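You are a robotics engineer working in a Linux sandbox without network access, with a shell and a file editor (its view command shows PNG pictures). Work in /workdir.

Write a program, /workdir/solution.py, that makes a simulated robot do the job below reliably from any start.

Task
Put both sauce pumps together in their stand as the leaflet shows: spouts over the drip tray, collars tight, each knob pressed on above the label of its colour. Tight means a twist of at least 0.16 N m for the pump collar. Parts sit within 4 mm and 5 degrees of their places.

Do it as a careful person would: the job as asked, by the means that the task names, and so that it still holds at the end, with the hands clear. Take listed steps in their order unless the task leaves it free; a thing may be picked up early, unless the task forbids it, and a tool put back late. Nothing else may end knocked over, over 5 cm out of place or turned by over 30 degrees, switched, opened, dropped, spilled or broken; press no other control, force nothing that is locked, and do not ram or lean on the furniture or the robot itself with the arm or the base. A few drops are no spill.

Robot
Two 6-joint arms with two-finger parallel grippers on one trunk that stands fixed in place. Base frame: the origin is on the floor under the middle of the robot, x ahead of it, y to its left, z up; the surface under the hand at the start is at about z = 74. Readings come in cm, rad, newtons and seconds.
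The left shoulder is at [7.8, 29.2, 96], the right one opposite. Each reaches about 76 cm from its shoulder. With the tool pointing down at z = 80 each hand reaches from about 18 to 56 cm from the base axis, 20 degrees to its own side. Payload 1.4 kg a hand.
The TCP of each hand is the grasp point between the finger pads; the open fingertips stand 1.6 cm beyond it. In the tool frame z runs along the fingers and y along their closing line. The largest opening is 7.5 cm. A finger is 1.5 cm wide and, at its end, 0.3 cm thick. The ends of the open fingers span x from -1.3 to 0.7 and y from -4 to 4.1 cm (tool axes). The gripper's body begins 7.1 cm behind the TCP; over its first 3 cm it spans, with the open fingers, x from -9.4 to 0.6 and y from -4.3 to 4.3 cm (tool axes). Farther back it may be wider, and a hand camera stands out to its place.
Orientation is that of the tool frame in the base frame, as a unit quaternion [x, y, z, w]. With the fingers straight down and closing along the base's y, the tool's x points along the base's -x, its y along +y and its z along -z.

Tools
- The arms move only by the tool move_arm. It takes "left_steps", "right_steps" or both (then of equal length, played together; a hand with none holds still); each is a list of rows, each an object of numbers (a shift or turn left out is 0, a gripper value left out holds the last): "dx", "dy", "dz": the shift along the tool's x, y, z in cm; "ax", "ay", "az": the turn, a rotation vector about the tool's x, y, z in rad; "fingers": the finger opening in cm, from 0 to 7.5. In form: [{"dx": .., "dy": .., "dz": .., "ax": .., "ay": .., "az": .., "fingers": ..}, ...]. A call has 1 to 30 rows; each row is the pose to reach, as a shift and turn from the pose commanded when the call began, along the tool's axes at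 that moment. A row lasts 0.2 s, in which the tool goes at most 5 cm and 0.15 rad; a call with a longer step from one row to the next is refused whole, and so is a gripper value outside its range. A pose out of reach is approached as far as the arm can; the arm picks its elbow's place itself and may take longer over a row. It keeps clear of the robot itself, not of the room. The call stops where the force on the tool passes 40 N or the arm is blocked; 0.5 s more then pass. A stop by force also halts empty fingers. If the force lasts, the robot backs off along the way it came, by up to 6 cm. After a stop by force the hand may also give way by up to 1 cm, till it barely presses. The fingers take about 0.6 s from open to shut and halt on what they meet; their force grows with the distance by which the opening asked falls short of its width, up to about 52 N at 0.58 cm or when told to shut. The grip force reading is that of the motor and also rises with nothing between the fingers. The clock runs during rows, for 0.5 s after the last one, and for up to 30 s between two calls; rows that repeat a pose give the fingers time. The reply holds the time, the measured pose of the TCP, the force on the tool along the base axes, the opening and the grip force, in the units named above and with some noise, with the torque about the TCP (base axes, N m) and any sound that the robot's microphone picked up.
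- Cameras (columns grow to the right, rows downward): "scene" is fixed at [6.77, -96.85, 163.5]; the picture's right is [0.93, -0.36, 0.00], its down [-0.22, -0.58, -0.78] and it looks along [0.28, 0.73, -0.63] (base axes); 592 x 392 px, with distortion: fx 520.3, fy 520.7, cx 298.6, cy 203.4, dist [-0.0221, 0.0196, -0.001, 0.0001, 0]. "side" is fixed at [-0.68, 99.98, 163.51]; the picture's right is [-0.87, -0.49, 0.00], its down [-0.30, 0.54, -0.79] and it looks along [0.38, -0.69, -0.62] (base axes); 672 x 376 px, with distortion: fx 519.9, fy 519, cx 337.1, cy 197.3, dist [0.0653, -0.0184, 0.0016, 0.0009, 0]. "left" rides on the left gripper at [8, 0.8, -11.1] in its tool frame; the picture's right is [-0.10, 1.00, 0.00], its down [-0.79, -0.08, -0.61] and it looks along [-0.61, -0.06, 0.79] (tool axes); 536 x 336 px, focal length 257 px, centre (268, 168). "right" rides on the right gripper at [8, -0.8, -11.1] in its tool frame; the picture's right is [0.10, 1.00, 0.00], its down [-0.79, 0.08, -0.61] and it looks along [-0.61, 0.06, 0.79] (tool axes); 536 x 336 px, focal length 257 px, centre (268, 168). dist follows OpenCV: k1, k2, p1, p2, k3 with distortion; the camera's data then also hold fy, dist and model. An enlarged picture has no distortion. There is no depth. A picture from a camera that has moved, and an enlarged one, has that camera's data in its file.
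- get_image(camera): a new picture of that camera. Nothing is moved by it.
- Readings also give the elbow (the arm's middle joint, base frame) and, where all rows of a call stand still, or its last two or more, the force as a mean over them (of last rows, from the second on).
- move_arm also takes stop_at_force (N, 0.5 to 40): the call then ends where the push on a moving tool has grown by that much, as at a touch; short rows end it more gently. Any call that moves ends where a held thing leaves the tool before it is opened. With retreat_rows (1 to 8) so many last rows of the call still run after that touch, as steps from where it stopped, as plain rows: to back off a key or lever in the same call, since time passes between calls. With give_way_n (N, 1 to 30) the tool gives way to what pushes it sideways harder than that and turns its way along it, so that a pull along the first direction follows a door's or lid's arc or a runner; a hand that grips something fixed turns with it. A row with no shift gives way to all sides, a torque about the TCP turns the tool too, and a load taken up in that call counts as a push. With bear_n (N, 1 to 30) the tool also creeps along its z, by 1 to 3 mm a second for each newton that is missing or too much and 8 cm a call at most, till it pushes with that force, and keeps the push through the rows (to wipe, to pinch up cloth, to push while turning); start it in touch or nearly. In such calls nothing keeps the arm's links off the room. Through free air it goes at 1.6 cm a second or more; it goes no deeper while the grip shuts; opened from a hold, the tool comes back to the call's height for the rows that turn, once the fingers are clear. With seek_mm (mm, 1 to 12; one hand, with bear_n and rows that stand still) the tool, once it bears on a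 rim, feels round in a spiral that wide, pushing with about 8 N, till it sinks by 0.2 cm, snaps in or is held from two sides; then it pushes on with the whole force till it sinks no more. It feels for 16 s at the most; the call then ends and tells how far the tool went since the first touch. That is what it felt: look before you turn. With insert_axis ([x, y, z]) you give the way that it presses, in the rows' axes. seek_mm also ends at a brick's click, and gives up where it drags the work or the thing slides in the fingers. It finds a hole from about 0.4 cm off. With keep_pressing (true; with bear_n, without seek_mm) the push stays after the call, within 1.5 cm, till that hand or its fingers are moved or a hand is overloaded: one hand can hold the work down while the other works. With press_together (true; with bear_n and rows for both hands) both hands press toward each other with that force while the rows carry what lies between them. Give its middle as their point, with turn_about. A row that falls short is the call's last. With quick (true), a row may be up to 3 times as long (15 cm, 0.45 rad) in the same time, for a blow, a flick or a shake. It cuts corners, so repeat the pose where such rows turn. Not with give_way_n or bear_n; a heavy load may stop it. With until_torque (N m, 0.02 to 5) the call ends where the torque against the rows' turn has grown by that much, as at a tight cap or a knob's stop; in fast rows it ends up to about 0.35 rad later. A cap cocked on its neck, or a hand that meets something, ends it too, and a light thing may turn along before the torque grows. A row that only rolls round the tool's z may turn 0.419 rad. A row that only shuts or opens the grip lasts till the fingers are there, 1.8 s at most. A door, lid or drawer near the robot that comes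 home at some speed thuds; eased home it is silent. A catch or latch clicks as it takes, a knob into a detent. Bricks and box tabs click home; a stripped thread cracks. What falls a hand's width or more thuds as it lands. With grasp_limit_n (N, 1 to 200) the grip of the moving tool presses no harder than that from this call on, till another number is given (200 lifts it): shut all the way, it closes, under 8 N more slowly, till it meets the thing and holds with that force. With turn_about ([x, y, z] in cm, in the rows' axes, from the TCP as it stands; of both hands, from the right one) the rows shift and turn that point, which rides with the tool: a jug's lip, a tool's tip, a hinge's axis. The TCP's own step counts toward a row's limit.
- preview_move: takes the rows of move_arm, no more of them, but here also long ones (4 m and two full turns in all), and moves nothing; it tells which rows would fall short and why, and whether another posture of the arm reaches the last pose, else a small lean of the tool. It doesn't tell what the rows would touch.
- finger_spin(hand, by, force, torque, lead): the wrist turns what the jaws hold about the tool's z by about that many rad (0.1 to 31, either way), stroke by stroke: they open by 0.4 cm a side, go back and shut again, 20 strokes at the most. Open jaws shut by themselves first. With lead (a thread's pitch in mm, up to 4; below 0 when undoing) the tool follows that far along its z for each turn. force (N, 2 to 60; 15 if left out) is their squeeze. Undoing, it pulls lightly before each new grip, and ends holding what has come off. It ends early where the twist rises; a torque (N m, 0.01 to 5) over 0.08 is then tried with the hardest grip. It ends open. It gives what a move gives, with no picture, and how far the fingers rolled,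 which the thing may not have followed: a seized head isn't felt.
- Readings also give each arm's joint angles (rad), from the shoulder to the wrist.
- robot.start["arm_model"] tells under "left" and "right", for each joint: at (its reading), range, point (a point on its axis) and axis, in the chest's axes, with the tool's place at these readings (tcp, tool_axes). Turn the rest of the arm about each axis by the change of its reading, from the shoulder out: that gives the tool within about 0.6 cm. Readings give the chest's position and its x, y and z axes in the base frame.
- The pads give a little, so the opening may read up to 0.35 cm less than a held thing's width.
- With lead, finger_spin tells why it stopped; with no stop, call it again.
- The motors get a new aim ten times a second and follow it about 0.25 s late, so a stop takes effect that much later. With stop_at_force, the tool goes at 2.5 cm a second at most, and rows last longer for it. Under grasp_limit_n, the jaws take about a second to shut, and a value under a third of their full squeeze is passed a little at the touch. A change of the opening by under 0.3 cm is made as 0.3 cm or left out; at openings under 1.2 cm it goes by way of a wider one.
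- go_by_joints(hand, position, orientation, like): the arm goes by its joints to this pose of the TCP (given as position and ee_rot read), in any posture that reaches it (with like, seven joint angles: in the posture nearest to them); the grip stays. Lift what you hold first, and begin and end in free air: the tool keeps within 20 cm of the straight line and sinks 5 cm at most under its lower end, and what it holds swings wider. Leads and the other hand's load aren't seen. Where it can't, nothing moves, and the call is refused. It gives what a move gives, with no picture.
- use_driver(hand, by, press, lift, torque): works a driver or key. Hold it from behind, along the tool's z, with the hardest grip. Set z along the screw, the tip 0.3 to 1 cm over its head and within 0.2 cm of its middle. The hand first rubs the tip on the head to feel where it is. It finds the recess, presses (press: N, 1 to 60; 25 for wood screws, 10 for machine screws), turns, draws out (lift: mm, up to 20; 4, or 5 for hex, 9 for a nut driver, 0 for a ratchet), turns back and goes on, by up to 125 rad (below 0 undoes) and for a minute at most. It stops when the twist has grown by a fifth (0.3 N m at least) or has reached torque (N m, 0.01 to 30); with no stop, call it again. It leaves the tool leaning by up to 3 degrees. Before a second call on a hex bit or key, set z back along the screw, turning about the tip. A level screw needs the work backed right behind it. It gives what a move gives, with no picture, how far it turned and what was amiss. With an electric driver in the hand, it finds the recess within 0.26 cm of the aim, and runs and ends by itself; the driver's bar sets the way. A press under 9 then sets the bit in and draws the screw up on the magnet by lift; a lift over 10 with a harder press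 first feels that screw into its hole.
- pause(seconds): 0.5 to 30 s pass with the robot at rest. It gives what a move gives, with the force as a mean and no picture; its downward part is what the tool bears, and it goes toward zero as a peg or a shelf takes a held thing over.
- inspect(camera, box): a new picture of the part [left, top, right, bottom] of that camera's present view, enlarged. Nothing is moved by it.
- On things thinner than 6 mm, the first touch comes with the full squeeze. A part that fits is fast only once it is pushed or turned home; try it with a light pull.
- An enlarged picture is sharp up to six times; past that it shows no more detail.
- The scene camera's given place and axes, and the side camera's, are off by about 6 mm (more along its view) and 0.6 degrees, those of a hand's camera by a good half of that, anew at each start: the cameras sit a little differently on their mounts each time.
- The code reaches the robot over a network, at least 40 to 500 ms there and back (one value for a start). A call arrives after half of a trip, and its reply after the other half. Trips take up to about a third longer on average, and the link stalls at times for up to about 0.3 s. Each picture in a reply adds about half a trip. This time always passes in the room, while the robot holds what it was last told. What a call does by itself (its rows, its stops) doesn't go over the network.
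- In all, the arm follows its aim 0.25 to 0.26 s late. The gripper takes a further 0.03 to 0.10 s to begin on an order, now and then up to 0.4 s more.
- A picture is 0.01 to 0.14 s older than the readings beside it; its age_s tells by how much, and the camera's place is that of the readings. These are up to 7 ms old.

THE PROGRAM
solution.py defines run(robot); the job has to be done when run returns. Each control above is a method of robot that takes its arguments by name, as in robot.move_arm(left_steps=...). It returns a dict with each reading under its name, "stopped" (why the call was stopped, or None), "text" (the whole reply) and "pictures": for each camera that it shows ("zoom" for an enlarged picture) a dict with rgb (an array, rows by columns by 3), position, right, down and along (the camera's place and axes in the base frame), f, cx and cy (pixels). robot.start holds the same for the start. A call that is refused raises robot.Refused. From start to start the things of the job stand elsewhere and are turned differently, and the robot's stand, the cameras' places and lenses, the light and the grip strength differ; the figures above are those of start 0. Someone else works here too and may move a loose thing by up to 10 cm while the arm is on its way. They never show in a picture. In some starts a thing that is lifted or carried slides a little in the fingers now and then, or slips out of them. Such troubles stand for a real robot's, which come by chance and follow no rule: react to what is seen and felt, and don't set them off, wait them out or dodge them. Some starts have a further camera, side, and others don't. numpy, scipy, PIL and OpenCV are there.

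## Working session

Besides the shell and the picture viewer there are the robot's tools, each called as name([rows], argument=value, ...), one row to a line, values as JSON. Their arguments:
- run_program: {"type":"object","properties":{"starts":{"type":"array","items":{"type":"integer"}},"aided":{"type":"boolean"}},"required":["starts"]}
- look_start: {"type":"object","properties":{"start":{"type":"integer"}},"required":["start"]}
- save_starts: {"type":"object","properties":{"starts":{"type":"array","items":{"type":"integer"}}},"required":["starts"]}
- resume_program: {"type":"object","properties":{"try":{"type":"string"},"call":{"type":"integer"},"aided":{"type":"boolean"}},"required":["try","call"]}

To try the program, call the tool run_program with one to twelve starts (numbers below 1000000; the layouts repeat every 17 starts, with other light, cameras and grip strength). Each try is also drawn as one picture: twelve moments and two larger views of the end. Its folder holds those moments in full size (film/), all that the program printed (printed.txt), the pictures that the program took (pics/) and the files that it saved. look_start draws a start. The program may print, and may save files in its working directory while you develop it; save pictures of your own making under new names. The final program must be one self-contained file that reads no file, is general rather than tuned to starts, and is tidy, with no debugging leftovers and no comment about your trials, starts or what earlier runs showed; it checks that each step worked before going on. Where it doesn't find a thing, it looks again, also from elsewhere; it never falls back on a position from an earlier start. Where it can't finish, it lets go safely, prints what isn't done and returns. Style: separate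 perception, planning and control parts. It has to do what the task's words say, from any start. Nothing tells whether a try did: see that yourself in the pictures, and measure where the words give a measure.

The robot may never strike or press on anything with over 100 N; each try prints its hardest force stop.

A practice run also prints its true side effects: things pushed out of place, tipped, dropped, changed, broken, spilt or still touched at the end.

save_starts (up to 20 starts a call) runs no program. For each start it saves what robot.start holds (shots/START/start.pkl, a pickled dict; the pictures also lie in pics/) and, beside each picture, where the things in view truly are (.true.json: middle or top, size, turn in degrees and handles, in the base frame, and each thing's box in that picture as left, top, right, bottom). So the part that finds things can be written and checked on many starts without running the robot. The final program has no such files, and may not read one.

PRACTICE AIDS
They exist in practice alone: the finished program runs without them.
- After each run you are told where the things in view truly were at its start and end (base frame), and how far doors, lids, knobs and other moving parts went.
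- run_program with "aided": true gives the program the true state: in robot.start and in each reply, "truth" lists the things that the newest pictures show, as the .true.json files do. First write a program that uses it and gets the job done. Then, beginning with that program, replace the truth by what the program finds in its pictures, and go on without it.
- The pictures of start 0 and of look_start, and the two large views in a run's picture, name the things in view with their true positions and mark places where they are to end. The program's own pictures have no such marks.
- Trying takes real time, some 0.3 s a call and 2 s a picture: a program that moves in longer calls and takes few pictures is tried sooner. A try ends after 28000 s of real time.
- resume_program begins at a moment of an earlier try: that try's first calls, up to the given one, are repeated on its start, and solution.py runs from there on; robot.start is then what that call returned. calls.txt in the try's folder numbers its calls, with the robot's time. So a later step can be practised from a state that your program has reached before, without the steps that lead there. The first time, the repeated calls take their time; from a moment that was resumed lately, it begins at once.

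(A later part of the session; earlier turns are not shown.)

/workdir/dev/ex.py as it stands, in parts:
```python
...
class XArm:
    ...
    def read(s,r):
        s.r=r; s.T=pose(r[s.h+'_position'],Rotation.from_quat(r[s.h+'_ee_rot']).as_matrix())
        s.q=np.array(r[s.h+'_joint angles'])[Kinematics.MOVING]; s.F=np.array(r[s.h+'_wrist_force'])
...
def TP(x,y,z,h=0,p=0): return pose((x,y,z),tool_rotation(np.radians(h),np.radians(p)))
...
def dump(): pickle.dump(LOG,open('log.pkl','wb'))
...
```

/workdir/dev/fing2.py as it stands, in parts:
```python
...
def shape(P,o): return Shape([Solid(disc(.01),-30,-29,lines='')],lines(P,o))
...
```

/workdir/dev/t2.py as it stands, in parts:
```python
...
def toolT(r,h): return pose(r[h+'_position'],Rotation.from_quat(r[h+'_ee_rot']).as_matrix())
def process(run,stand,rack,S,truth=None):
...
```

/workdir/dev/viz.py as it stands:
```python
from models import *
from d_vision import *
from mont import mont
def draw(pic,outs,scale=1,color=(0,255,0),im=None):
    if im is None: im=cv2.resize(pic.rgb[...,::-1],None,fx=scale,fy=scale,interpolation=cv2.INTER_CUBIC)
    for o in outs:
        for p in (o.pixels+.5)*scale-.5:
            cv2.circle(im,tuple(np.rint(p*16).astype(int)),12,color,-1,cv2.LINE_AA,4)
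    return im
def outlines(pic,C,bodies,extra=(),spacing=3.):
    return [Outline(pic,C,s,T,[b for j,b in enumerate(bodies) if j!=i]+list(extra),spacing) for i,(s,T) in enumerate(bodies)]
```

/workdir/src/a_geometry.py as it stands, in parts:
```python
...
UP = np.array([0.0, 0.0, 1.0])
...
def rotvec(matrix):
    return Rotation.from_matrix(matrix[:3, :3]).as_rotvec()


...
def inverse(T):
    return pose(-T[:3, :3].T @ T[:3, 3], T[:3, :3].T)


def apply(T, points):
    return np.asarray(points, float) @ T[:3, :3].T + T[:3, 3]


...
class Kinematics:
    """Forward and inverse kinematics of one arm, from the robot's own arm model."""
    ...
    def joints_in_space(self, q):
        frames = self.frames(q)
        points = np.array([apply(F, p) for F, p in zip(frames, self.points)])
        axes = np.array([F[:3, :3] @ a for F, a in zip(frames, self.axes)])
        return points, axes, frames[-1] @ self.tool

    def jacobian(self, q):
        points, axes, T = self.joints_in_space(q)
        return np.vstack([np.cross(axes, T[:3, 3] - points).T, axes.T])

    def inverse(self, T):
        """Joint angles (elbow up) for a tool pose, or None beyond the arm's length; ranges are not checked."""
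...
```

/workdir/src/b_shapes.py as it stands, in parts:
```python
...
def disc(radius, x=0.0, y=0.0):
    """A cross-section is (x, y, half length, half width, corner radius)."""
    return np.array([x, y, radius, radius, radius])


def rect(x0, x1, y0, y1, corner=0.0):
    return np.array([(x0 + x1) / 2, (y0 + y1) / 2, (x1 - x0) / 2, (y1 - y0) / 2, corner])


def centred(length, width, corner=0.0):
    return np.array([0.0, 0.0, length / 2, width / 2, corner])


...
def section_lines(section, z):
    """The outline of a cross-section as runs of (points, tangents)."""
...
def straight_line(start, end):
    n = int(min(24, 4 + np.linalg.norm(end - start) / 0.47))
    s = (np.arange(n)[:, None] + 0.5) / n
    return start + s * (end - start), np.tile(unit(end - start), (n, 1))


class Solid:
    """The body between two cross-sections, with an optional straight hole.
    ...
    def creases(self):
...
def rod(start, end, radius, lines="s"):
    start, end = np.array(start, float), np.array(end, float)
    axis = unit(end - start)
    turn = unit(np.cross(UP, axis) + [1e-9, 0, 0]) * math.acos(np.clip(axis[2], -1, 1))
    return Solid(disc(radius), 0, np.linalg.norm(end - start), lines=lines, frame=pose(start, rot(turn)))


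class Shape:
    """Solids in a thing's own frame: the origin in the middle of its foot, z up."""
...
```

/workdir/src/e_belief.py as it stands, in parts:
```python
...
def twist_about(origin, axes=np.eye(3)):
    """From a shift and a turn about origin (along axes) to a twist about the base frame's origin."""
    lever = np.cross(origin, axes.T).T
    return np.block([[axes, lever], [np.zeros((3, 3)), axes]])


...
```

run_program(starts=[0])

```text
start 0: the program ran to its end; ended at 79 s after 29 calls; force stops 2, the hardest at 43 N; side effects: none; picture: runs/012_start0/film.png
truly, at the start (base frame, cm): sauce jar middle [51.1, 17.2, 78.0], turned -96.0 degrees; pump lid middle [58.8, 34.0, 76.8], turned -5.0 degrees; pump barrel middle [38.3, 44.0, 79.0], turned -165.0 degrees; pump plunger middle [40.5, 31.2, 81.1], turned -90.0 degrees; sauce jar middle [50.1, -18.0, 78.0], turned -85.0 degrees; pump lid middle [69.8, -31.9, 76.8], turned 120.0 degrees; pump barrel middle [33.7, 26.4, 79.0], turned -94.0 degrees; pump plunger middle [40.5, 20.2, 81.1], turned -90.0 degrees; drip tray middle [35.2, 4.0, 74.9], turned -96.0 degrees; pump collar middle [39.3, -21.9, 75.4], turned 99.0 degrees; red pump knob middle [40.6, -28.7, 75.5], turned -77.0 degrees; pump collar middle [34.8, -14.4, 75.4], turned 107.0 degrees; yellow pump knob middle [32.8, -31.2, 75.5], turned -146.0 degrees
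truly, at the end (base frame, cm): sauce jar middle [51.1, 17.2, 78.0], turned -96.0 degrees; pump lid middle [58.8, 34.0, 76.8], turned -5.0 degrees; pump barrel middle [38.3, 44.0, 79.0], turned -165.0 degrees; pump plunger middle [40.5, 31.2, 81.1], turned -90.0 degrees; sauce jar middle [50.1, -18.0, 78.0], turned -85.0 degrees; pump lid middle [69.8, -31.9, 76.8], turned 120.0 degrees; pump barrel middle [33.7, 26.4, 79.0], turned -94.0 degrees; pump plunger middle [40.5, 20.2, 81.1], turned -90.0 degrees; drip tray middle [35.2, 4.0, 74.9], turned -96.0 degrees; pump collar middle [39.3, -21.9, 75.4], turned 99.0 degrees; red pump knob middle [40.6, -28.7, 75.5], turned -77.0 degrees; pump collar middle [34.8, -14.4, 75.4], turned 107.0 degrees; yellow pump knob middle [32.8, -31.2, 75.5], turned -146.0 degrees; sauce pump leaflet middle [78.7, -0.2, 87.3], turned -84.0 degrees
  2.5  27. ] tq [-0.08, 0.14, -0.03] dq [-0.26 -7.03  1.24  4.9   0.68  0.36] None 55.0
clock: 55.0
left_position: [28.43, 17.48, 102.95]
left_ee_rot: [0.001, 1.0, -0.006, 0.003]
left_wrist_force: [0.0, -0.2, -0.1]
left_mean force: [-0.41, 0.05, -0.03]
left_wrist_torque: [0.02, 0.04, -0.01]
left_opening: 7.49
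left_finger_force: 0.0
left_joint angles: [0.431, 0.099, 0.0, 1.524, 1.51, 1.562, 0.429]
left_elbow: [10.2, 28.11, 122.31]
right_position: [58.25, -36.19, 75.53]
right_ee_rot: [0.0, 0.939, -0.003, 0.345]
right_wrist_force: [-22.3, 2.5, 27.0]
right_mean force: [-20.78, 2.03, 24.78]
right_wrist_torque: [-0.08, 0.14, -0.03]
right_opening: 0.0
right_finger_force: 0.1
right_joint
null cmd [ 58.25 -36.19  75.53] at [ 58.25 -36.19  75.54] rot [0. 0. 0.] F [-22.    3.1  26. ] tq [-0.09, 0.14, -0.05] dq [-0.83 -0.49 -0.45  0.08  0.31 -0.07] None 56.3
{'bear_n': 5, 'insert_axis': [0.6427876096865393, 0.0, 0.766044443118978], 'seek_mm': 3} cmd [ 58.25 -36.19  75.53] at [ 58.27 -36.1   75.8 ] rot [-0.02 -1.6  -0.61] F [-10.9   1.7   7.6] tq [-0.01, -0.01, -0.04] dq [ -1.83  13.51 -33.45  47.08  -4.69 -12.07] None 73.2
clock: 73.2
left_position: [28.43, 17.48, 102.96]
left_ee_rot: [0.001, 1.0, -0.006, 0.003]
left_wrist_force: [0.9, 0.3, 0.3]
left_mean force: [-0.03, 0.01, -0.07]
left_wrist_torque: [0.0, 0.0, -0.01]
left_opening: 7.49
left_finger_force: 0.1
left_joint angles: [0.431, 0.099, 0.0, 1.524, 1.51, 1.562, 0.429]
left_elbow: [10.2, 28.11, 122.31]
right_position: [58.27, -36.1, 75.8]
right_ee_rot: [0.005, 0.934, -0.005, 0.358]
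right_wrist_force: [-10.9, 1.7, 7.6]
right_mean force: [-6.24, 0.42, 9.59]
right_wrist_torque: [-0.01, -0.01, -0.04]
right_opening: 0.0
right_finger_force: 0.1
right_joint angle
null cmd [ 58.27 -36.1   75.8 ] at [ 58.27 -36.11  75.79] rot [0. 0. 0.] F [-9.3  0.6  9.2] tq [0.01, -0.04, 0.0] dq [ 0.86 -0.9   0.5  -1.1   1.52  0.28] None 74.6
up5 cmd [ 58.27 -36.1   80.8 ] at [ 57.44 -35.93  77.58] rot [0.38 3.04 0.01] F [ 0.3  0.4 -2.2] tq [0.03, -0.01, -0.02] dq [ -1.14 -68.41  -0.23  13.14  -0.48   0.28] None 77.9
{'position': array([ 44.2 , -36.61,  81.11]), 'right': array([-0.06,  1.  , -0.06]), 'down': array([0.23, 0.07, 0.97]), 'along': array([ 0.97,  0.05, -0.23]), 'f': 257.0, 'cx': 268.0, 'cy': 168.0, 'age_s': 0.096}
{'position': array([ 44.21, -36.61,  81.11]), 'right': array([-0.06,  1.  , -0.06]), 'down': array([0.23, 0.07, 0.97]), 'along': array([ 0.97,  0.05, -0.23]), 'f': 1028.0, 'cx': 992.0, 'cy': 592.0, 'age_s': 0.102}
```

```bash
cd /workdir; cat $(ls -d runs/* | tail -1)/printed.txt
```

```text
hover cmd [ 58. -36.  85.] at [ 57.44 -35.99  84.96] rot [ 0.15  0.59 -0.07] F [-6.1 -0.3  0.7] tq [0.01, 0.04, 0.02] dq [  2.63  13.35 -18.7   -3.96   1.27   2.54] None 5.1
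79 cmd [ 58. -36.  79.] at [ 58.19 -36.13  79.73] rot [-0.04 -0.39  0.11] F [ 0.5 -0.6  1.5] tq [0.02, 0.05, 0.0] dq [  2.63  11.28   7.61 -11.2    1.27   2.54] None 8.8
77 cmd [ 58. -36.  77.] at [ 58.26 -36.17  77.65] rot [ 0.   -0.35  0.  ] F [ 0.1 -0.2  1.9] tq [0.0, 0.08, -0.01] dq [  2.63   9.3   10.51 -14.12   3.27   2.54] None 11.0
76 cmd [ 58. -36.  76.] at [ 58.31 -36.17  76.65] rot [ 0.   -0.39  0.  ] F [0.9 0.5 1.6] tq [0.01, 0.06, 0.03] dq [  2.63   8.03  11.19 -13.53   3.27   2.54] None 12.8
75 cmd [ 58. -36.  75.] at [ 58.25 -36.17  75.89] rot [ 0.   -0.39  0.  ] F [-1.3 -0.6  3.2] tq [0.06, 0.13, 0.04] dq [  2.63  16.54   7.36 -17.21   3.27   2.54] None 14.5
74 cmd [ 58. -36.  74.] at [ 58.24 -36.13  75.81] rot [-0.04 -0.39  0.11] F [-6.9  0.3  9.5] tq [0.01, 0.14, 0.04] dq [  2.63  40.77   5.03 -40.11   1.27   2.54] None 16.2
73 cmd [ 58. -36.  73.] at [ 58.23 -36.12  75.71] rot [-0.04 -0.39  0.11] F [-11.5   0.4  15.2] tq [-0.05, 0.16, 0.03] dq [  2.63  65.71   3.18 -63.19   1.27   2.54] None 18.0
72 cmd [ 58. -36.  72.] at [ 58.24 -36.13  75.62] rot [-0.04 -0.39  0.11] F [-17.    1.6  20.9] tq [-0.07, 0.08, 0.02] dq [  2.63  91.31   1.82 -86.43   1.27   2.54] None 19.7
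STOP stopped in row 4 (right hand): the force on the tool passed its limit at 40 N (the readings are from after the stop); the commanded pose is now the measured one
70 cmd [ 58.24 -36.34  75.9 ] at [ 58.24 -36.34  75.9 ] rot [0. 0. 0.] F [-0.4 -0.2  1.2] tq [-0.04, 0.14, -0.04] dq [-0.05 -1.99  3.02 -2.82  0.44  0.29] stopped in row 4 (right hand): the force on the tool passed its limit at 40 N (the readings are from after the stop); the commanded pose is now the measured one 21.2
STOP stopped in row 13 (right hand): the force on the tool passed its limit at 43 N (the readings are from after the stop); the commanded pose is now the measured one
68 cmd [ 58.27 -36.39  75.87] at [ 58.27 -36.39  75.87] rot [0. 0. 0.] F [0.4 0.5 1.3] tq [0.0, 0.04, -0.06] dq [ 1.04  0.39 -1.43  1.19 -1.95 -0.57] stopped in row 13 (right hand): the force on the tool passed its limit at 43 N (the readings are from after the stop); the commanded pose is now the measured one 24.4
72 cmd [ 58. -36.  72.] at [ 58.33 -36.34  75.6 ] rot [-0.39 -0.39 -0.26] F [-14.5   1.   21.4] tq [0.04, 0.34, 0.09] dq [  4.63  88.31   6.82 -87.43  -3.73   3.54] None 27.4
76 cmd [ 58. -36.  76.] at [ 58.34 -36.33  75.91] rot [-0.39 -0.5  -0.26] F [ 3.8 -2.4  1.8] tq [0.06, 0.15, 0.05] dq [ 4.63 -8.97 10.19  9.47 -5.73  3.54] None 30.3
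80 cmd [ 58. -36.  80.] at [ 57.86 -36.09  78.82] rot [-0.18  0.23 -0.19] F [ 1.4 -0.5 -2. ] tq [-0.06, -0.07, 0.05] dq [  0.63 -24.93 -11.61  32.24  -3.73   2.54] None 33.3
hover cmd [ 58. -36.  80.] at [ 57.87 -36.09  78.84] rot [-0.18  0.23 -0.19] F [ 1.2 -0.1 -2.3] tq [-0.03, -0.04, 0.01] dq [  0.63 -22.93 -11.61  32.24  -3.73   2.54] None 34.8
STOP stopped in row 12 (right hand): the force on the tool changed by as much as was asked; the commanded pose now lies on the row's line, as far along as the tool got
sf6 cmd [ 58.31 -36.29  75.92] at [ 58.31 -36.29  75.92] rot [0. 0. 0.] F [-1.   0.1  0. ] tq [-0.02, -0.03, 0.0] dq [ 1.57 -0.98 -0.9   1.99  0.91  0.66] stopped in row 12 (right hand): the force on the tool changed by as much as was asked; the commanded pose now lies on the row's line, as far along as the tool got 37.9
clock: 37.9
left_position: [28.42, 17.48, 102.95]
left_ee_rot: [0.001, 1.0, -0.006, 0.003]
left_wrist_force: [0.3, -0.4, -0.4]
left_wrist_torque: [-0.01, 0.03, 0.0]
left_opening: 7.49
left_finger_force: 0.0
left_joint angles: [0.431, 0.099, 0.0, 1.524, 1.51, 1.562, 0.429]
left_elbow: [10.2, 28.11, 122.31]
right_position: [58.31, -36.29, 75.92]
right_ee_rot: [0.001, 0.937, -0.004, 0.349]
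right_wris
null cmd [ 58.31 -36.29  75.92] at [ 58.32 -36.29  75.92] rot [ 0.11 -0.    0.04] F [1.  0.2 1.1] tq [-0.04, -0.02, -0.03] dq [ 1.57 -0.98 -0.9   1.99  0.91  0.66] None 39.2
up3 cmd [ 58.31 -36.29  78.92] at [ 57.85 -36.17  77.8 ] rot [0.22 0.98 0.08] F [ 0.5  0.1 -2.1] tq [-0.02, -0.06, -0.01] dq [ -0.43 -18.37 -10.28  12.75   0.91   0.66] None 41.8
joints cmd [ 58. -36.  81.] at [ 57.68 -36.06  80.06] rot [-0.18  0.85 -0.19] F [ 1.2 -0.7 -1.4] tq [0.0, -0.13, 0.05] dq [  0.63 -16.23  -8.36  11.29  -3.73   0.54] None 42.7
near cmd [ 58. -36.  76.] at [ 58.3  -36.16  76.79] rot [-0.32 -0.5  -0.12] F [ 1.3 -0.7  2.1] tq [0.02, 0.07, 0.05] dq [  0.63  13.03   8.19 -13.53  -3.73   2.54] None 46.1
{'bear_n': 10, 'insert_axis': [0.6427876096865393, 0.0, 0.766044443118978]} cmd [ 58. -36.  76.] at [ 58.22 -36.16  75.75] rot [-0.32 -0.35 -0.12] F [-9.6  0.  12.1] tq [-0.02, 0.14, 0.04] dq [  0.63 -12.97   4.19  15.47  -3.73   2.54] None 49.8
clock: 49.8
left_position: [28.42, 17.48, 102.95]
left_ee_rot: [0.001, 1.0, -0.006, 0.003]
left_wrist_force: [-0.6, -0.1, 0.1]
left_mean force: [-0.13, -0.02, -0.13]
left_wrist_torque: [0.0, 0.03, 0.0]
left_opening: 7.49
left_finger_force: 0.1
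left_joint angles: [0.431, 0.099, 0.0, 1.524, 1.51, 1.562, 0.429]
left_elbow: [10.2, 28.11, 122.31]
right_position: [58.22, -36.16, 75.75]
right_ee_rot: [0.0, 0.939, -0.003, 0.345]
right_wrist_force: [-9.6, 0.0, 12.1]
right_mean force: [-7.11, 0.47, 10.16]
right_wrist_torque: [-0.02, 0.14, 0.04]
right_opening: 0.0
right_finger_force: 0.2
right_joint angl
null cmd [ 58.22 -36.16  75.75] at [ 58.22 -36.16  75.75] rot [0. 0. 0.] F [-9.3  1.  12.9] tq [0.0, 0.11, 0.06] dq [-0.26 -2.03 -0.76  2.9   0.68  0.36] None 51.2
{'bear_n': 25, 'insert_axis': [0.6427876096865393, 0.0, 0.766044443118978]} cmd [ 58.22 -36.16  75.75] at [ 58.25 -36.19  75.53] rot [0. 0. 0.] F [-22.3   2.5  27. ] tq [-0.08, 0.14, -0.03] dq [-0.26 -7.03  1.24  4.9   0.68  0.36] None 55.0
clock: 55.0
left_position: [28.43, 17.48, 102.95]
left_ee_rot: [0.001, 1.0, -0.006, 0.003]
left_wrist_force: [0.0, -0.2, -0.1]
left_mean force: [-0.41, 0.05, -0.03]
left_wrist_torque: [0.02, 0.04, -0.01]
left_opening: 7.49
left_finger_force: 0.0
left_joint angles: [0.431, 0.099, 0.0, 1.524, 1.51, 1.562, 0.429]
left_elbow: [10.2, 28.11, 122.31]
right_position: [58.25, -36.19, 75.53]
right_ee_rot: [0.0, 0.939, -0.003, 0.345]
right_wrist_force: [-22.3, 2.5, 27.0]
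right_mean force: [-20.78, 2.03, 24.78]
right_wrist_torque: [-0.08, 0.14, -0.03]
right_opening: 0.0
right_finger_force: 0.1
right_joint
null cmd [ 58.25 -36.19  75.53] at [ 58.25 -36.19  75.54] rot [0. 0. 0.] F [-22.    3.1  26. ] tq [-0.09, 0.14, -0.05] dq [-0.83 -0.49 -0.45  0.08  0.31 -0.07] None 56.3
{'bear_n': 5, 'insert_axis': [0.6427876096865393, 0.0, 0.766044443118978], 'seek_mm': 3} cmd [ 58.25 -36.19  75.53] at [ 58.27 -36.1   75.8 ] rot [-0.02 -1.6  -0.61] F [-10.9   1.7   7.6] tq [-0.01, -0.01, -0.04] dq [ -1.83  13.51 -33.45  47.08  -4.69 -12.07] None 73.2
clock: 73.2
left_position: [28.43, 17.48, 102.96]
left_ee_rot: [0.001, 1.0, -0.006, 0.003]
left_wrist_force: [0.9, 0.3, 0.3]
left_mean force: [-0.03, 0.01, -0.07]
left_wrist_torque: [0.0, 0.0, -0.01]
left_opening: 7.49
left_finger_force: 0.1
left_joint angles: [0.431, 0.099, 0.0, 1.524, 1.51, 1.562, 0.429]
left_elbow: [10.2, 28.11, 122.31]
right_position: [58.27, -36.1, 75.8]
right_ee_rot: [0.005, 0.934, -0.005, 0.358]
right_wrist_force: [-10.9, 1.7, 7.6]
right_mean force: [-6.24, 0.42, 9.59]
right_wrist_torque: [-0.01, -0.01, -0.04]
right_opening: 0.0
right_finger_force: 0.1
right_joint angle
null cmd [ 58.27 -36.1   75.8 ] at [ 58.27 -36.11  75.79] rot [0. 0. 0.] F [-9.3  0.6  9.2] tq [0.01, -0.04, 0.0] dq [ 0.86 -0.9   0.5  -1.1   1.52  0.28] None 74.6
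up5 cmd [ 58.27 -36.1   80.8 ] at [ 57.44 -35.93  77.58] rot [0.38 3.04 0.01] F [ 0.3  0.4 -2.2] tq [0.03, -0.01, -0.02] dq [ -1.14 -68.41  -0.23  13.14  -0.48   0.28] None 77.9
{'position': array([ 44.2 , -36.61,  81.11]), 'right': array([-0.06,  1.  , -0.06]), 'down': array([0.23, 0.07, 0.97]), 'along': array([ 0.97,  0.05, -0.23]), 'f': 257.0, 'cx': 268.0, 'cy': 168.0, 'age_s': 0.096}
{'position': array([ 44.21, -36.61,  81.11]), 'right': array([-0.06,  1.  , -0.06]), 'down': array([0.23, 0.07, 0.97]), 'along': array([ 0.97,  0.05, -0.23]), 'f': 1028.0, 'cx': 992.0, 'cy': 592.0, 'age_s': 0.102}
```

```bash
cd /workdir
cat > src/c_parts.py <<'E'
from b_shapes import *  # build:drop

# ---------------------------------------------------------------- the pump set and the hand, as models

TABLE = 74.0
BAY_Y, LEDGE_X, STAND_FLOOR, STAND_FRONT = 5.3, -9.02, 0.48, -6.15
NECK_X, NECK_TOP = 1.2, 2.71
LABEL_Z = (3.0, 5.18)
RACK_HOLES = (-8.25, -2.75, 2.75, 8.25)


def polyline(*points):
    points = np.array(points, float)
    return [straight_line(a, b) for a, b in zip(points, points[1:])]


def stand_shape():
    x, y, top, rim, low, high = -STAND_FRONT, 10.43, 5.58, 1.16, *LABEL_Z
    marks = section_lines(centred(2 * x, 2 * y), top)
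    marks += polyline((-x, y, rim), (-12.32, y, rim), (-12.32, -y, rim), (-x, -y, rim))
    marks += polyline((-x, 9.75, rim), (-11.88, 9.75, rim), (-11.88, -9.75, rim), (-x, -9.75, rim))
    marks += polyline((-x, -9.75, STAND_FLOOR), (-x, 9.75, STAND_FLOOR))
    solids = [Solid(rect(-12.32, x, -y, y), 0, STAND_FLOOR, lines=""),
              Solid(rect(-12.32, -x, -y, y), STAND_FLOOR, rim, hole=rect(-11.88, -x, -9.75, 9.75), lines="")]
    for side in (1, -1):
        near, far = side * (BAY_Y - 4), side * (BAY_Y + 4)
        marks += polyline(*[(-x - 0.02, *p) for p in ((near, low), (far, low), (far, high), (near, high), (near, low))])
        marks += polyline((-x, side * y, rim), (-x, side * y, top)) + polyline((x, side * y, rim), (x, side * y, top))
        bay = rect(-5.67, 5.67, side * BAY_Y - 4.67, side * BAY_Y + 4.67)
        solids.append(Solid(rect(-x, x, *sorted((0, side * y))), STAND_FLOOR, top, hole=bay, lines="T"))
    return Shape(solids, marks)


def lid_shape():
    spout = [(-3.41, 0, 1.08), (-3.41, 0, 4.3), (-4.3, 0, 5.15), (-8.1, 0, 4.75), (-8.9, 0, 4.2), (-8.95, 0, 3.3)]
    return Shape([Solid(centred(11.38, 9.38), 0.73, 1.08, hole=disc(1.35, NECK_X), lines="bt"),
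                  Solid(centred(10.2, 8.2, 0.5), 0, 0.73, hole=centred(9.6, 7.6, 0.2), lines=""),
                  Solid(disc(1.75, NECK_X), 1.08, NECK_TOP, hole=disc(1.35, NECK_X), lines="btsT")]
                 + [rod(a, b, 0.48, "s" if k in (0, 2) else "") for k, (a, b) in enumerate(zip(spout, spout[1:]))])


def tray_shape():
    ribs = [Solid(rect(-2.38, 2.38, 2.5 * k - 0.19, 2.5 * k + 0.19), 0.2, 1.48, lines="t") for k in range(-3, 4)]
    return Shape([Solid(centred(5.24, 18.92, 0.6), 0.2, 1.78, hole=centred(4.76, 18.44, 0.35), lines="btsT"),
                  Solid(centred(4.9, 18.6, 0.6), 0, 0.2, lines="")] + ribs, period=math.pi)


def rack_shape():
    cells = [Solid(rect(-2.39, 2.39, y - 2.75, y + 2.75), 0, 3.39, hole=disc(1.41 if k % 2 else 1.07, 0, y), lines="T")
             for k, y in enumerate(RACK_HOLES)]
    return Shape(cells, Solid(centred(4.78, 22), 0, 3.39).creases())


SHAPES = {
    "stand": stand_shape(),
    "rack": rack_shape(),
    "tray": tray_shape(),
    "lid": lid_shape(),
    "jar": Shape([Solid(centred(10.48, 8.52, 0.55), 0.2, 7.98, centred(11, 9, 0.76), centred(10.44, 8.44, 0.55), "btsT"),
                  Solid(centred(10.2, 8.2, 0.55), 0, 0.3, lines="")], period=math.pi),
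    "barrel": Shape([Solid(disc(1.0), 0, 0.4, disc(1.3), lines=""),
                     Solid(disc(1.3), 0.4, 8.7, hole=disc(0.97), lines="bs"),
                     Solid(disc(1.69), 8.7, 9.94, hole=disc(0.97), lines="bsT"),
                     Solid(disc(1.69), 9.94, 10.13, disc(1.61), disc(1.19), "tT")], period=0),
    "plunger": Shape([Solid(disc(0.94), 0, 3.41),
                      Solid(disc(0.51), 3.41, 13.28, lines="ts"),
                      Solid(disc(0.51), 13.28, 13.4, disc(0.38), lines="")], period=0),
    "collar": Shape([Solid(disc(2.3), 0.05, 2.33, hole=disc(1.85), lines="bs"),
                     Solid(disc(2.3), 2.33, 2.77, disc(2.1), disc(0.58), "btT")], period=0),
    "knob": Shape([Solid(disc(1.11), 0, 1.6, lines="bs"),
                   Solid(disc(1.9), 1.6, 2.61),
                   Solid(disc(1.9), 2.61, 3.01, disc(1.5), lines="ts")], period=0),
}


def finger_solids(opening, grown=0.0):
    solids = []
    for side in (1, -1):
        across = lambda inner, outer: sorted((side * (opening / 2 + inner - grown), side * (opening / 2 + outer + grown)))
        tip, knee, root = rect(-0.9, 0.45, *across(0, 0.21)), rect(-3.07, 0.6, *across(0, 0.63)), rect(-6, 0.6, *across(0.25, 2.3))
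        for section in (tip, knee, root):
            section[2] += grown
        solids += [Solid(knee, -1.43, 1.6 + grown, tip, lines=""), Solid(root, -5.3, -1.43, knee, lines=""),
                   Solid(rect(-9.4, 0.6 + grown, *across(0.25, 2.4)), -7.2, -5.3, root, lines="")]
    return solids


def finger_edges(opening):
    """The fingers' silhouette as their own camera sees it when they are wide open."""
    marks = []
    for side in (1, -1):
        at = lambda x, y, z: (x, side * (opening / 2 + y), z)
        marks += polyline(at(0.45, 0.21, 1.5), at(0.6, 0.626, -1.435), at(0.6, 2.063, -4.77))
        marks += polyline(at(0.4, 0, 1.6), at(-0.906, 0, 1.6), at(-3.07, 0, -1.435), at(-5.9, 0.236, -4.77))
    return Shape([PALM], marks)


PALM = Solid(rect(-9.4, 0.7, -4.6, 4.6), -10.5, -7.0, lines="")
E
cd dev; cat > hyper.py <<'E'
import os; os.environ['OPENBLAS_NUM_THREADS']='1'
from t2 import *
from c_parts import SHAPES
import c_parts, t2
cv2.setNumThreads(1)
t2.gripper=lambda o:Shape(c_parts.finger_solids(o,.4)+[c_parts.PALM])
V=[]
for run,stand,rack in (('010_start4',(61.6,1.2,74,0),(45.5,28.45,74)),('010_start10',(61.6,6.7,74,0),(45.5,33.45,74))):
    out,th,st=process(run,stand,rack,SHAPES)
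    V+=[dict(run=run,h=o['e']['cam'],r=o['e']['r'],C=o['C'],C0=o['stated'],st=st,cov=None) for o in out if o['e']['r'] and o['score']>.5]
groups,bodies,D_,ST=pickle.load(open('/tmp/B4.pkl','rb'))
V+=[dict(run=g['run'],h=g['e']['cam'],r=g['e']['r'],C=g['C'],C0=g['C0'],st=ST[g['run']],cov=g['cov']) for g in groups if g['e']['r']]
pickle.dump(V,open('/tmp/V.pkl','wb'))
E
time python hyper.py
cat > hyper2.py <<'E'
import os; os.environ['OPENBLAS_NUM_THREADS']='1'
from t2 import *
from scipy.optimize import minimize
V=pickle.load(open('/tmp/V.pkl','rb'))
def grav(K,q):
    P,A,T=K.joints_in_space(q)
    com=[(P[1]+P[2])/2,P[2],(P[2]+P[3])/2,P[3],P[4],apply(T,[-4.4,0,-11])]; m=[.4,.6,.5,.4,.4,.9]; link=[1,1,2,2,3,5]
    return np.array([sum(mm*9.81*np.cross(c-P[j],-UP)@A[j]/100 for c,mm,l in zip(com,m,link) if l>=j) for j in range(6)])
sets={}
for v in V: sets.setdefault((v['run'],v['h']),[]).append(v)
data=[]
for (run,h),vs in sets.items():
    st=vs[0]['st']; K=Kinematics(st['arm_model'][h],st['chest position'],st['chest axes']); A=[];Y=[];JJ=[];SG=[]
    Q=np.array([np.array(v['r'][h+'_joint angles'])[K.MOVING] for v in vs])
    for v,q in zip(vs,Q):
        T=toolT(v['r'],h); C,C0=v['C'],v['C0']; W=np.linalg.inv(twist_about(C0[:3,3]))
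        J=W@twist_about(T[:3,3])@K.jacobian(q); G=grav(K,q)
        y=np.r_[C[:3,3]-C0[:3,3],rotvec(C[:3,:3]@C0[:3,:3].T)]
        A.append(np.hstack([W@twist_about(K.base),J,J*G,J*(q-K.at),W@twist_about(T[:3,3],T[:3,:3]),W@twist_about(C0[:3,3],C0[:3,:3]),J*np.tanh(G*20),J*np.sin(2*q),J*np.cos(2*q)])); Y.append(y); JJ.append(J)
    data.append((run,h,np.array(A),np.array(Y),np.array(JJ),Q,K))
names=['bxy','bz','btilt','byaw','o1','o2','o3','o4','o5','o6','fl23','fl456','gain','tpos','trot','sgn','ecc','play123','play456','npos','nrot']
x0=np.log([.3,.3,.004,.004,.02,.02,.02,.03,.03,.05,.003,.02,.006,.1,.005,.002,.002,.001,.001,.03,.001])
def prior(s):
    return np.r_[s[0],s[0],s[1],s[2],s[2],s[3],s[4:10],0,s[10],s[10],[s[11]]*3,[s[12]]*6,[s[13]]*3,[s[14]]*3,[.3,.3,.45],[.004]*3,0,[s[15]]*5,[s[16]]*12]
def parts(x):
    s=np.exp(x); p=prior(s)
    for run,h,A,Y,JJ,Q,K in data:
        M=A.reshape(-1,A.shape[2]); R=np.zeros((len(M),)*2)
        for i,J in enumerate(JJ): R[6*i:6*i+6,6*i:6*i+6]=(J*np.square([s[17]]*3+[s[18]]*3))@J.T+np.diag(np.square([s[19]]*3+[s[20]]*3))
        yield (M*p**2)@M.T+R,Y.ravel(),M,p
def nll(x): return sum(.5*y@np.linalg.solve(S,y)+.5*np.linalg.slogdet(S)[1] for S,y,M,p in parts(x))+.05*((x-x0)**2).sum()
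r=minimize(nll,x0,method='L-BFGS-B',options=dict(maxiter=60)); print(r.fun,dict(zip(names,np.round(np.exp(r.x),4).tolist())))
for d,(S,y,M,p) in zip(data,parts(r.x)):
    th=p**2*(M.T@np.linalg.solve(S,y)); Si=np.linalg.inv(S); a=Si@y
    loo=np.array([np.linalg.solve(Si[6*i:6*i+6,6*i:6*i+6],a[6*i:6*i+6]) for i in range(len(y)//6)])
    print(d[0],d[1][0],'base',th[:3],np.degrees(th[3:6]),'off',np.degrees(th[6:12]),'flex',1000*th[13:18],'loo',loo[:,:3].std().round(2),np.degrees(loo[:,3:].std()).round(2))
print(d[6].at,grav(d[6],d[6].at))
E
time python hyper2.py
```

```text
010_start4 stand [62.88  1.47 74.  ] -0.028180999148568742 [0.69 0.73 0.71 0.63 0.67 0.73 0.73 0.75 0.69 0.72 0.69 0.62 0.73 0.71 0.79 0.7  0.77 0.74 0.72 0.7  0.8  0.69 0.65 0.74 0.76 0.69 0.66 0.74 0.78 0.74 0.77 0.75 0.66 0.72 0.75 0.68 0.76 0.78 0.74
 0.78 0.71 0.58 0.76 0.76 0.71 0.72 0.7  0.66 0.65 0.72 0.74 0.76]
010_start10 stand [61.51  6.49 74.  ] -0.01594820412517887 [0.79 0.58 0.78 0.53 0.82 0.85 0.84 0.86 0.86 0.81 0.83 0.86 0.87 0.86 0.86 0.84 0.84 0.9  0.87 0.85 0.85 0.89 0.87 0.86 0.85 0.85 0.89 0.87 0.83 0.83 0.75 0.82 0.81 0.85 0.82 0.82 0.78 0.81 0.84
 0.84 0.78 0.82 0.77 0.83 0.86 0.78 0.78 0.84 0.8  0.8  0.76 0.82]
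-2516.612048867763 {'bxy': 0.6517, 'bz': 0.0581, 'btilt': 0.0068, 'byaw': 0.0034, 'o1': 0.0056, 'o2': 0.0031, 'o3': 0.0096, 'o4': 0.0378, 'o5': 0.0225, 'o6': 0.0471, 'fl23': 0.0001, 'fl456': 0.0043, 'gain': 0.0013, 'tpos': 0.0457, 'trot': 0.0056, 'sgn': 0.001, 'ecc': 0.0002, 'play123': 0.0002, 'play456': 0.0001, 'npos': 0.1129, 'nrot': 0.0037}
010_start4 r base [-0.77 -0.2   0.  ] [-0.46 -0.3  -0.14] off [-0.37 -0.12  0.11 -1.8  -2.12 -1.82] flex [0.02 0.   1.86 0.62 0.  ] loo 0.08 0.11
010_start4 l base [ 0.68  0.41 -0.01] [ 0.03 -0.56 -0.04] off [ 0.12  0.14  0.49  1.62 -0.01  2.74] flex [ 0.02  0.02  3.66 -1.26 -0.  ] loo 0.14 0.26
010_start10 r base [ 0.22  0.36 -0.  ] [-0.13 -0.48  0.15] off [ 0.39  0.03  0.09  0.81  1.76 -3.72] flex [0.02 0.   3.05 0.73 0.  ] loo 0.06 0.1
010_start10 l base [-0.33 -0.1   0.  ] [ 0.1  -0.41 -0.12] off [ 0.31  0.11 -0.12 -0.33  1.59  0.7 ] flex [ 0.07 -0.    3.43  0.98 -0.  ] loo 0.05 0.11
011_start2 r base [ 0.16 -0.25  0.  ] [-0.15 -0.17 -0.07] off [-0.2  -0.04  0.22  0.55 -0.83 -1.79] flex [-0.    0.01  1.49  0.77  0.  ] loo 0.14 0.31
011_start2 l base [ 0.64 -0.07 -0.01] [-0.04 -0.71 -0.08] off [0.23 0.12 0.46 1.58 1.51 2.08] flex [ 0.05  0.01  2.15  0.15 -0.  ] loo 0.08 0.21
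011_start7 r base [0.15 0.25 0.01] [-0.21 -0.23  0.  ] off [ 0.   -0.04 -0.01  0.63  0.58 -3.09] flex [ 0.    0.    0.04  1.25 -0.  ] loo 0.19 0.36
011_start7 l base [0.88 0.06 0.  ] [-0.02 -0.08  0.06] off [-0.16  0.05  0.02  2.23 -0.65  0.15] flex [ 0.01  0.    0.31  0.05 -0.  ] loo 0.1 0.13
011_start13 r base [ 1.16 -0.37 -0.02] [-0.03  0.67 -0.06] off [-0.15  0.02 -1.07  3.41 -1.51 -3.89] flex [ 0.   -0.02 -0.41  0.43 -0.  ] loo 0.51 0.84
011_start13 l base [-1.91 -0.23 -0.01] [ 0.02 -0.4   0.06] off [-0.17 -0.01 -0.15 -4.41 -0.16 -3.7 ] flex [-0.   -0.    0.8   0.16  0.  ] loo 0.09 0.14
[0.21 0.13 1.69 1.33 1.57 0.21] [ 0.    5.99  4.96  0.14 -0.    0.  ]
real	0m19.388s
user	0m18.709s
sys	0m0.524s

real	0m4.591s
user	0m4.356s
sys	0m0.194s
```

```bash
cd /workdir/dev; python - <<'E'
s=open('hyper2.py').read()
s=s.replace("r=minimize(nll,x0,method='L-BFGS-B',options=dict(maxiter=60));","""
for rep in range(3):
  r=minimize(nll,x0,method='L-BFGS-B',options=dict(maxiter=40))
  for k,(S,y,M,p) in enumerate(list(parts(r.x))):
    Si=np.linalg.inv(S); a=Si@y; z=np.array([a[6*i:6*i+6]@np.linalg.solve(Si[6*i:6*i+6,6*i:6*i+6],a[6*i:6*i+6]) for i in range(len(y)//6)])
    if z.max()>22:
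        i=z.argmax(); d=data[k]; print('drop',d[0],d[1],i,z.max().round()); data[k]=(d[0],d[1])+tuple(np.delete(x,i,0) for x in d[2:6])+(d[6],)
r=minimize(nll,x0,method='L-BFGS-B',options=dict(maxiter=80))
""").replace("\n print(r.fun","\nprint(r.fun")
open('hyper2.py','w').write(s)
E
python hyper2.py
```

```text
drop 010_start4 left 13 118.0
drop 011_start2 right 5 30.0
drop 011_start7 right 5 55.0
drop 011_start13 right 1 315.0
drop 010_start4 right 7 51.0
drop 011_start13 right 0 131.0
drop 010_start10 right 20 29.0
-2953.83862314809 {'bxy': 0.6387, 'bz': 0.0448, 'btilt': 0.0095, 'byaw': 0.0035, 'o1': 0.0065, 'o2': 0.0065, 'o3': 0.0047, 'o4': 0.0358, 'o5': 0.022, 'o6': 0.0484, 'fl23': 0.0006, 'fl456': 0.0098, 'gain': 0.0021, 'tpos': 0.0311, 'trot': 0.0007, 'sgn': 0.0014, 'ecc': 0.0001, 'play123': 0.0013, 'play456': 0.0001, 'npos': 0.0336, 'nrot': 0.0011}
010_start4 r base [-0.81 -0.13 -0.02] [-0.42 -0.43 -0.14] off [-0.49 -0.21 -0.03 -1.77 -2.11 -1.93] flex [ 0.48 -0.01  4.39  6.89  0.02] loo 0.06 0.1
010_start4 l base [ 0.84  0.32 -0.  ] [ 0.16 -0.88  0.  ] off [-0.    0.31  0.27  1.78 -0.2   2.69] flex [ 0.41  0.38  7.63  9.23 -0.01] loo 0.06 0.1
010_start10 r base [ 0.23  0.36 -0.01] [ 0.03 -0.72  0.16] off [ 0.57  0.33  0.03  0.64  1.82 -3.74] flex [ 0.17  0.11  7.79 10.94  0.01] loo 0.05 0.08
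010_start10 l base [-0.31 -0.07 -0.  ] [-0.   -0.87 -0.11] off [ 0.38  0.35 -0.12 -0.36  1.6   0.76] flex [ 0.48 -0.2   8.09 16.5  -0.02] loo 0.05 0.09
011_start2 r base [ 0.31 -0.16 -0.01] [-0.14 -0.76 -0.02] off [-0.06  0.12  0.22  0.55 -0.78 -1.62] flex [0.47 0.29 5.26 8.02 0.  ] loo 0.05 0.09
011_start2 l base [ 0.65 -0.04 -0.02] [-0.27 -1.15 -0.1 ] off [0.33 0.45 0.31 1.37 1.58 2.21] flex [ 0.49  0.44 10.75  2.43 -0.  ] loo 0.07 0.15
011_start7 r base [ 0.21  0.3  -0.  ] [-0.15 -0.78  0.02] off [ 0.09  0.16 -0.08  0.79  0.78 -2.96] flex [ 0.61 -0.08  0.21  8.92  0.  ] loo 0.05 0.1
011_start7 l base [ 0.9   0.05 -0.  ] [-0.06 -0.5   0.05] off [-0.18  0.35 -0.09  2.22 -0.67  0.15] flex [ 0.23 -0.1   6.82  4.09 -0.  ] loo 0.09 0.14
011_start13 r base [ 0.75  0.11 -0.01] [-0.02  0.09 -0.08] off [-0.27 -0.27  0.1   2.36 -1.07 -4.43] flex [0.29 0.19 2.45 4.39 0.  ] loo 0.07 0.09
011_start13 l base [-2.04 -0.25 -0.  ] [ 0.04 -0.52  0.07] off [-0.25  0.21 -0.18 -4.65 -0.16 -3.84] flex [ 0.24 -0.17  4.45  4.63  0.  ] loo 0.09 0.14
[0.21 0.13 1.69 1.33 1.57 0.21] [ 0.    5.99  4.96  0.14 -0.    0.  ]
```

```bash
cd /workdir/dev
python - <<'E'
from ex import *
st=pickle.load(open('/workdir/shots/0/start.pkl','rb'))
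K=Kinematics(st['arm_model']['right'],st['chest position'],st['chest axes'])
q=K.inverse(TP(55,-30,80,0,45)); P,A,T=K.joints_in_space(q); print(P,A,T,K.wrist_in_tool,K.range,q,sep='\n'); print(np.__version__, abs(K.upper),abs(K.fore),abs(K.stub))
print({c:{k:(v if k!='rgb' else v.shape) for k,v in p.items()} for c,p in st['pictures'].items()})
import json
for i in range(17):
    s=pickle.load(open(f'/workdir/shots/{i}/start.pkl','rb')); print(i,{c:np.round(p['position']) for c,p in s['pictures'].items() if c in('scene','side')},s['left_position'],s['right_position'])
E
grep -o '"name": "[^"]*"' /workdir/shots/*/pics/*.true.json | cut -d: -f3 | sort | uniq -c;  python -c "
import json
for i in range(17):
  seen={}
  import glob
  for f in glob.glob(f'/workdir/shots/{i}/pics/*.true.json'):
    for t in json.load(open(f))['things']:
      if not any(k in t['name'] for k in ('jar','lid','barrel','plunger','tray','collar','knob')): seen[t['name']]=(t.get('centre'),t.get('size'),t.get('yaw'))
  if i<4: print(i,seen)
"
```

```text
[[  6.   -30.01  91.89]
 [  8.   -30.01  95.98]
 [ 23.03 -30.01 117.69]
 [ 41.12 -30.   100.1 ]
 [ 49.15 -30.    97.66]
 [ 48.85 -30.    92.37]]
[[ 0.    0.    1.  ]
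 [-0.    1.   -0.  ]
 [-0.    1.    0.  ]
 [-0.    1.    0.  ]
 [-0.71 -0.   -0.71]
 [ 0.71 -0.   -0.71]]
[[ -0.71  -0.     0.71  55.  ]
 [ -0.     1.     0.   -30.  ]
 [ -0.71   0.    -0.71  80.  ]
 [  0.     0.     0.     1.  ]]
[ -4.4   -0.   -16.63]
[[-2.58  3.02]
 [-1.54  2.06]
 [ 0.03  3.05]
 [-1.54  1.54]
 [ 0.03  3.11]
 [-2.06  2.06]]
[ 0.    0.61  1.98 -0.23  1.57  0.  ]
2.3.5 26.40191848819175 25.225474620036984 7.401421088408789
{'scene': {'position': array([  6.77, -96.85, 163.5 ]), 'right': array([ 0.93, -0.36,  0.  ]), 'down': array([-0.22, -0.58, -0.78]), 'along': array([ 0.28,  0.73, -0.63]), 'f': 520.3, 'cx': 298.6, 'cy': 203.4, 'fy': 520.7, 'dist': array([-0.02,  0.02, -0.  ,  0.  ,  0.  ]), 'model': 'radial', 'age_s': 0.104, 'rgb': (392, 592, 3)}, 'right': {'position': array([ 22.65, -13.81, 108.88]), 'right': array([-0.1 ,  0.99,  0.01]), 'down': array([0.78, 0.07, 0.62]), 'along': array([ 0.61,  0.07, -0.79]), 'f': 257.0, 'cx': 268.0, 'cy': 168.0, 'age_s': 0.093, 'rgb': (336, 536, 3)}, 'left': {'position': array([ 20.25,  18.49, 113.93]), 'right': array([ 0.1 ,  0.99, -0.01]), 'down': array([ 0.78, -0.07,  0.62]), 'along': array([ 0.61, -0.07, -0.79]), 'f': 257.0, 'cx': 268.0, 'cy': 168.0, 'age_s': 0.093, 'rgb': (336, 536, 3)}, 'side': {'position': array([ -0.68,  99.98, 163.51]), 'right': array([-0.87, -0.49,  0.  ]), 'down': array([-0.3 ,  0.54, -0.79]), 'along': array([ 0.38, -0.69, -0.62]), 'f': 519.9, 'cx': 337.1, 'cy': 197.3, 'fy': 519.0, 'dist': array([ 0.07, -0.02,  0.  ,  0.  ,  0.  ]), 'model': 'radial', 'age_s': 0.122, 'rgb': (376, 672, 3)}}
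0 {'scene': array([  7., -97., 164.]), 'side': array([ -1., 100., 164.])} [28.4, 17.46, 102.94] [30.75, -12.83, 97.86]
1 {'scene': array([ 81., -91., 175.]), 'side': array([ -86., -124.,  225.])} [21.54, 51.18, 97.69] [29.78, -40.56, 97.52]
2 {'scene': array([ 56., -59., 163.]), 'side': array([-32.,  88., 219.])} [32.21, 22.71, 97.85] [28.84, -42.18, 97.58]
3 {'scene': array([   6., -102.,  168.]), 'side': array([ 72., -63., 159.])} [30.43, 13.3, 97.87] [29.54, -15.48, 97.83]
4 {'scene': array([ 33.,  89., 144.]), 'side': array([ 58., -49., 167.])} [29.27, 15.95, 97.85] [31.85, -9.6, 97.87]
5 {'scene': array([ 53.,  78., 149.]), 'side': array([ -6., -71., 187.])} [22.25, 50.15, 100.88] [29.44, -41.61, 97.67]
6 {'scene': array([ 17.,  39., 171.]), 'side': array([ 43., -95., 198.])} [31.32, 11.05, 97.86] [24.66, -48.26, 97.59]
7 {'scene': array([ 26.,  68., 159.]), 'side': array([ 46., -98., 172.])} [24.38, 48.69, 97.76] [31.5, -11.17, 97.85]
8 {'scene': array([ 80.,  62., 150.]), 'side': array([ -39., -103.,  196.])} [33.23, 20.66, 97.79] [28.13, -43.16, 97.58]
9 {'scene': array([ 80.,  73., 145.]), 'side': array([  4., -20., 212.])} [30.29, 25.13, 97.77] [28.77, -42.06, 97.68]
10 {'scene': array([ 50., -62., 169.]), 'side': array([-32.,  90., 224.])} [30.38, 25.11, 97.79] [30.06, -39.83, 97.53]
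11 {'scene': array([ 18.,  69., 201.]), 'side': array([ 78.,  68., 150.])} [26.28, 46.47, 97.6] [29.71, -15.18, 97.87]
12 {'scene': array([ 25.,  58., 165.]), 'side': array([ 65., -57., 165.])} [26.42, 46.29, 97.63] [26.45, -46.48, 97.68]
13 {'scene': array([ 16.,  87., 139.]), 'side': array([ 59., -55., 166.])} [31.33, 23.61, 97.83] [26.86, -4.38, 97.91]
14 {'scene': array([ 44., -74., 158.]), 'side': array([  -6., -118.,  209.])} [27.74, 44.45, 97.69] [28.21, -17.77, 102.4]
15 {'scene': array([ -6., -77., 230.]), 'side': array([ 13.,  50., 169.])} [23.92, 48.69, 102.83] [31.83, -10.36, 97.87]
16 {'scene': array([ 15.,  97., 179.]), 'side': array([ 78., -46., 167.])} [30.01, 14.75, 97.84] [30.81, -12.52, 97.85]
     12  "chilli dip pot"
     68  "drip tray"
     56  "herb dip pot"
     32  "pizza box lid flap"
      4  "pizza box right back ear"
     28  "pizza box right lid wing"
    136  "pump barrel"
    136  "pump collar"
    136  "pump lid"
    136  "pump plunger"
     68  "red pump knob"
    136  "sauce jar"
     68  "yellow pump knob"
0 {}
1 {'herb dip pot': ([49.5, 52.5, 75.1], [5.3, 5.3, 2.2], -80.0)}
2 {'herb dip pot': ([44.5, 52.5, 75.1], [5.3, 5.3, 2.2], -80.0), 'chilli dip pot': ([55.5, 52.5, 75.1], [5.3, 5.3, 2.2], -105.0)}
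3 {'herb dip pot': ([44.5, 47.5, 75.1], [5.3, 5.3, 2.2], -80.0)}
```

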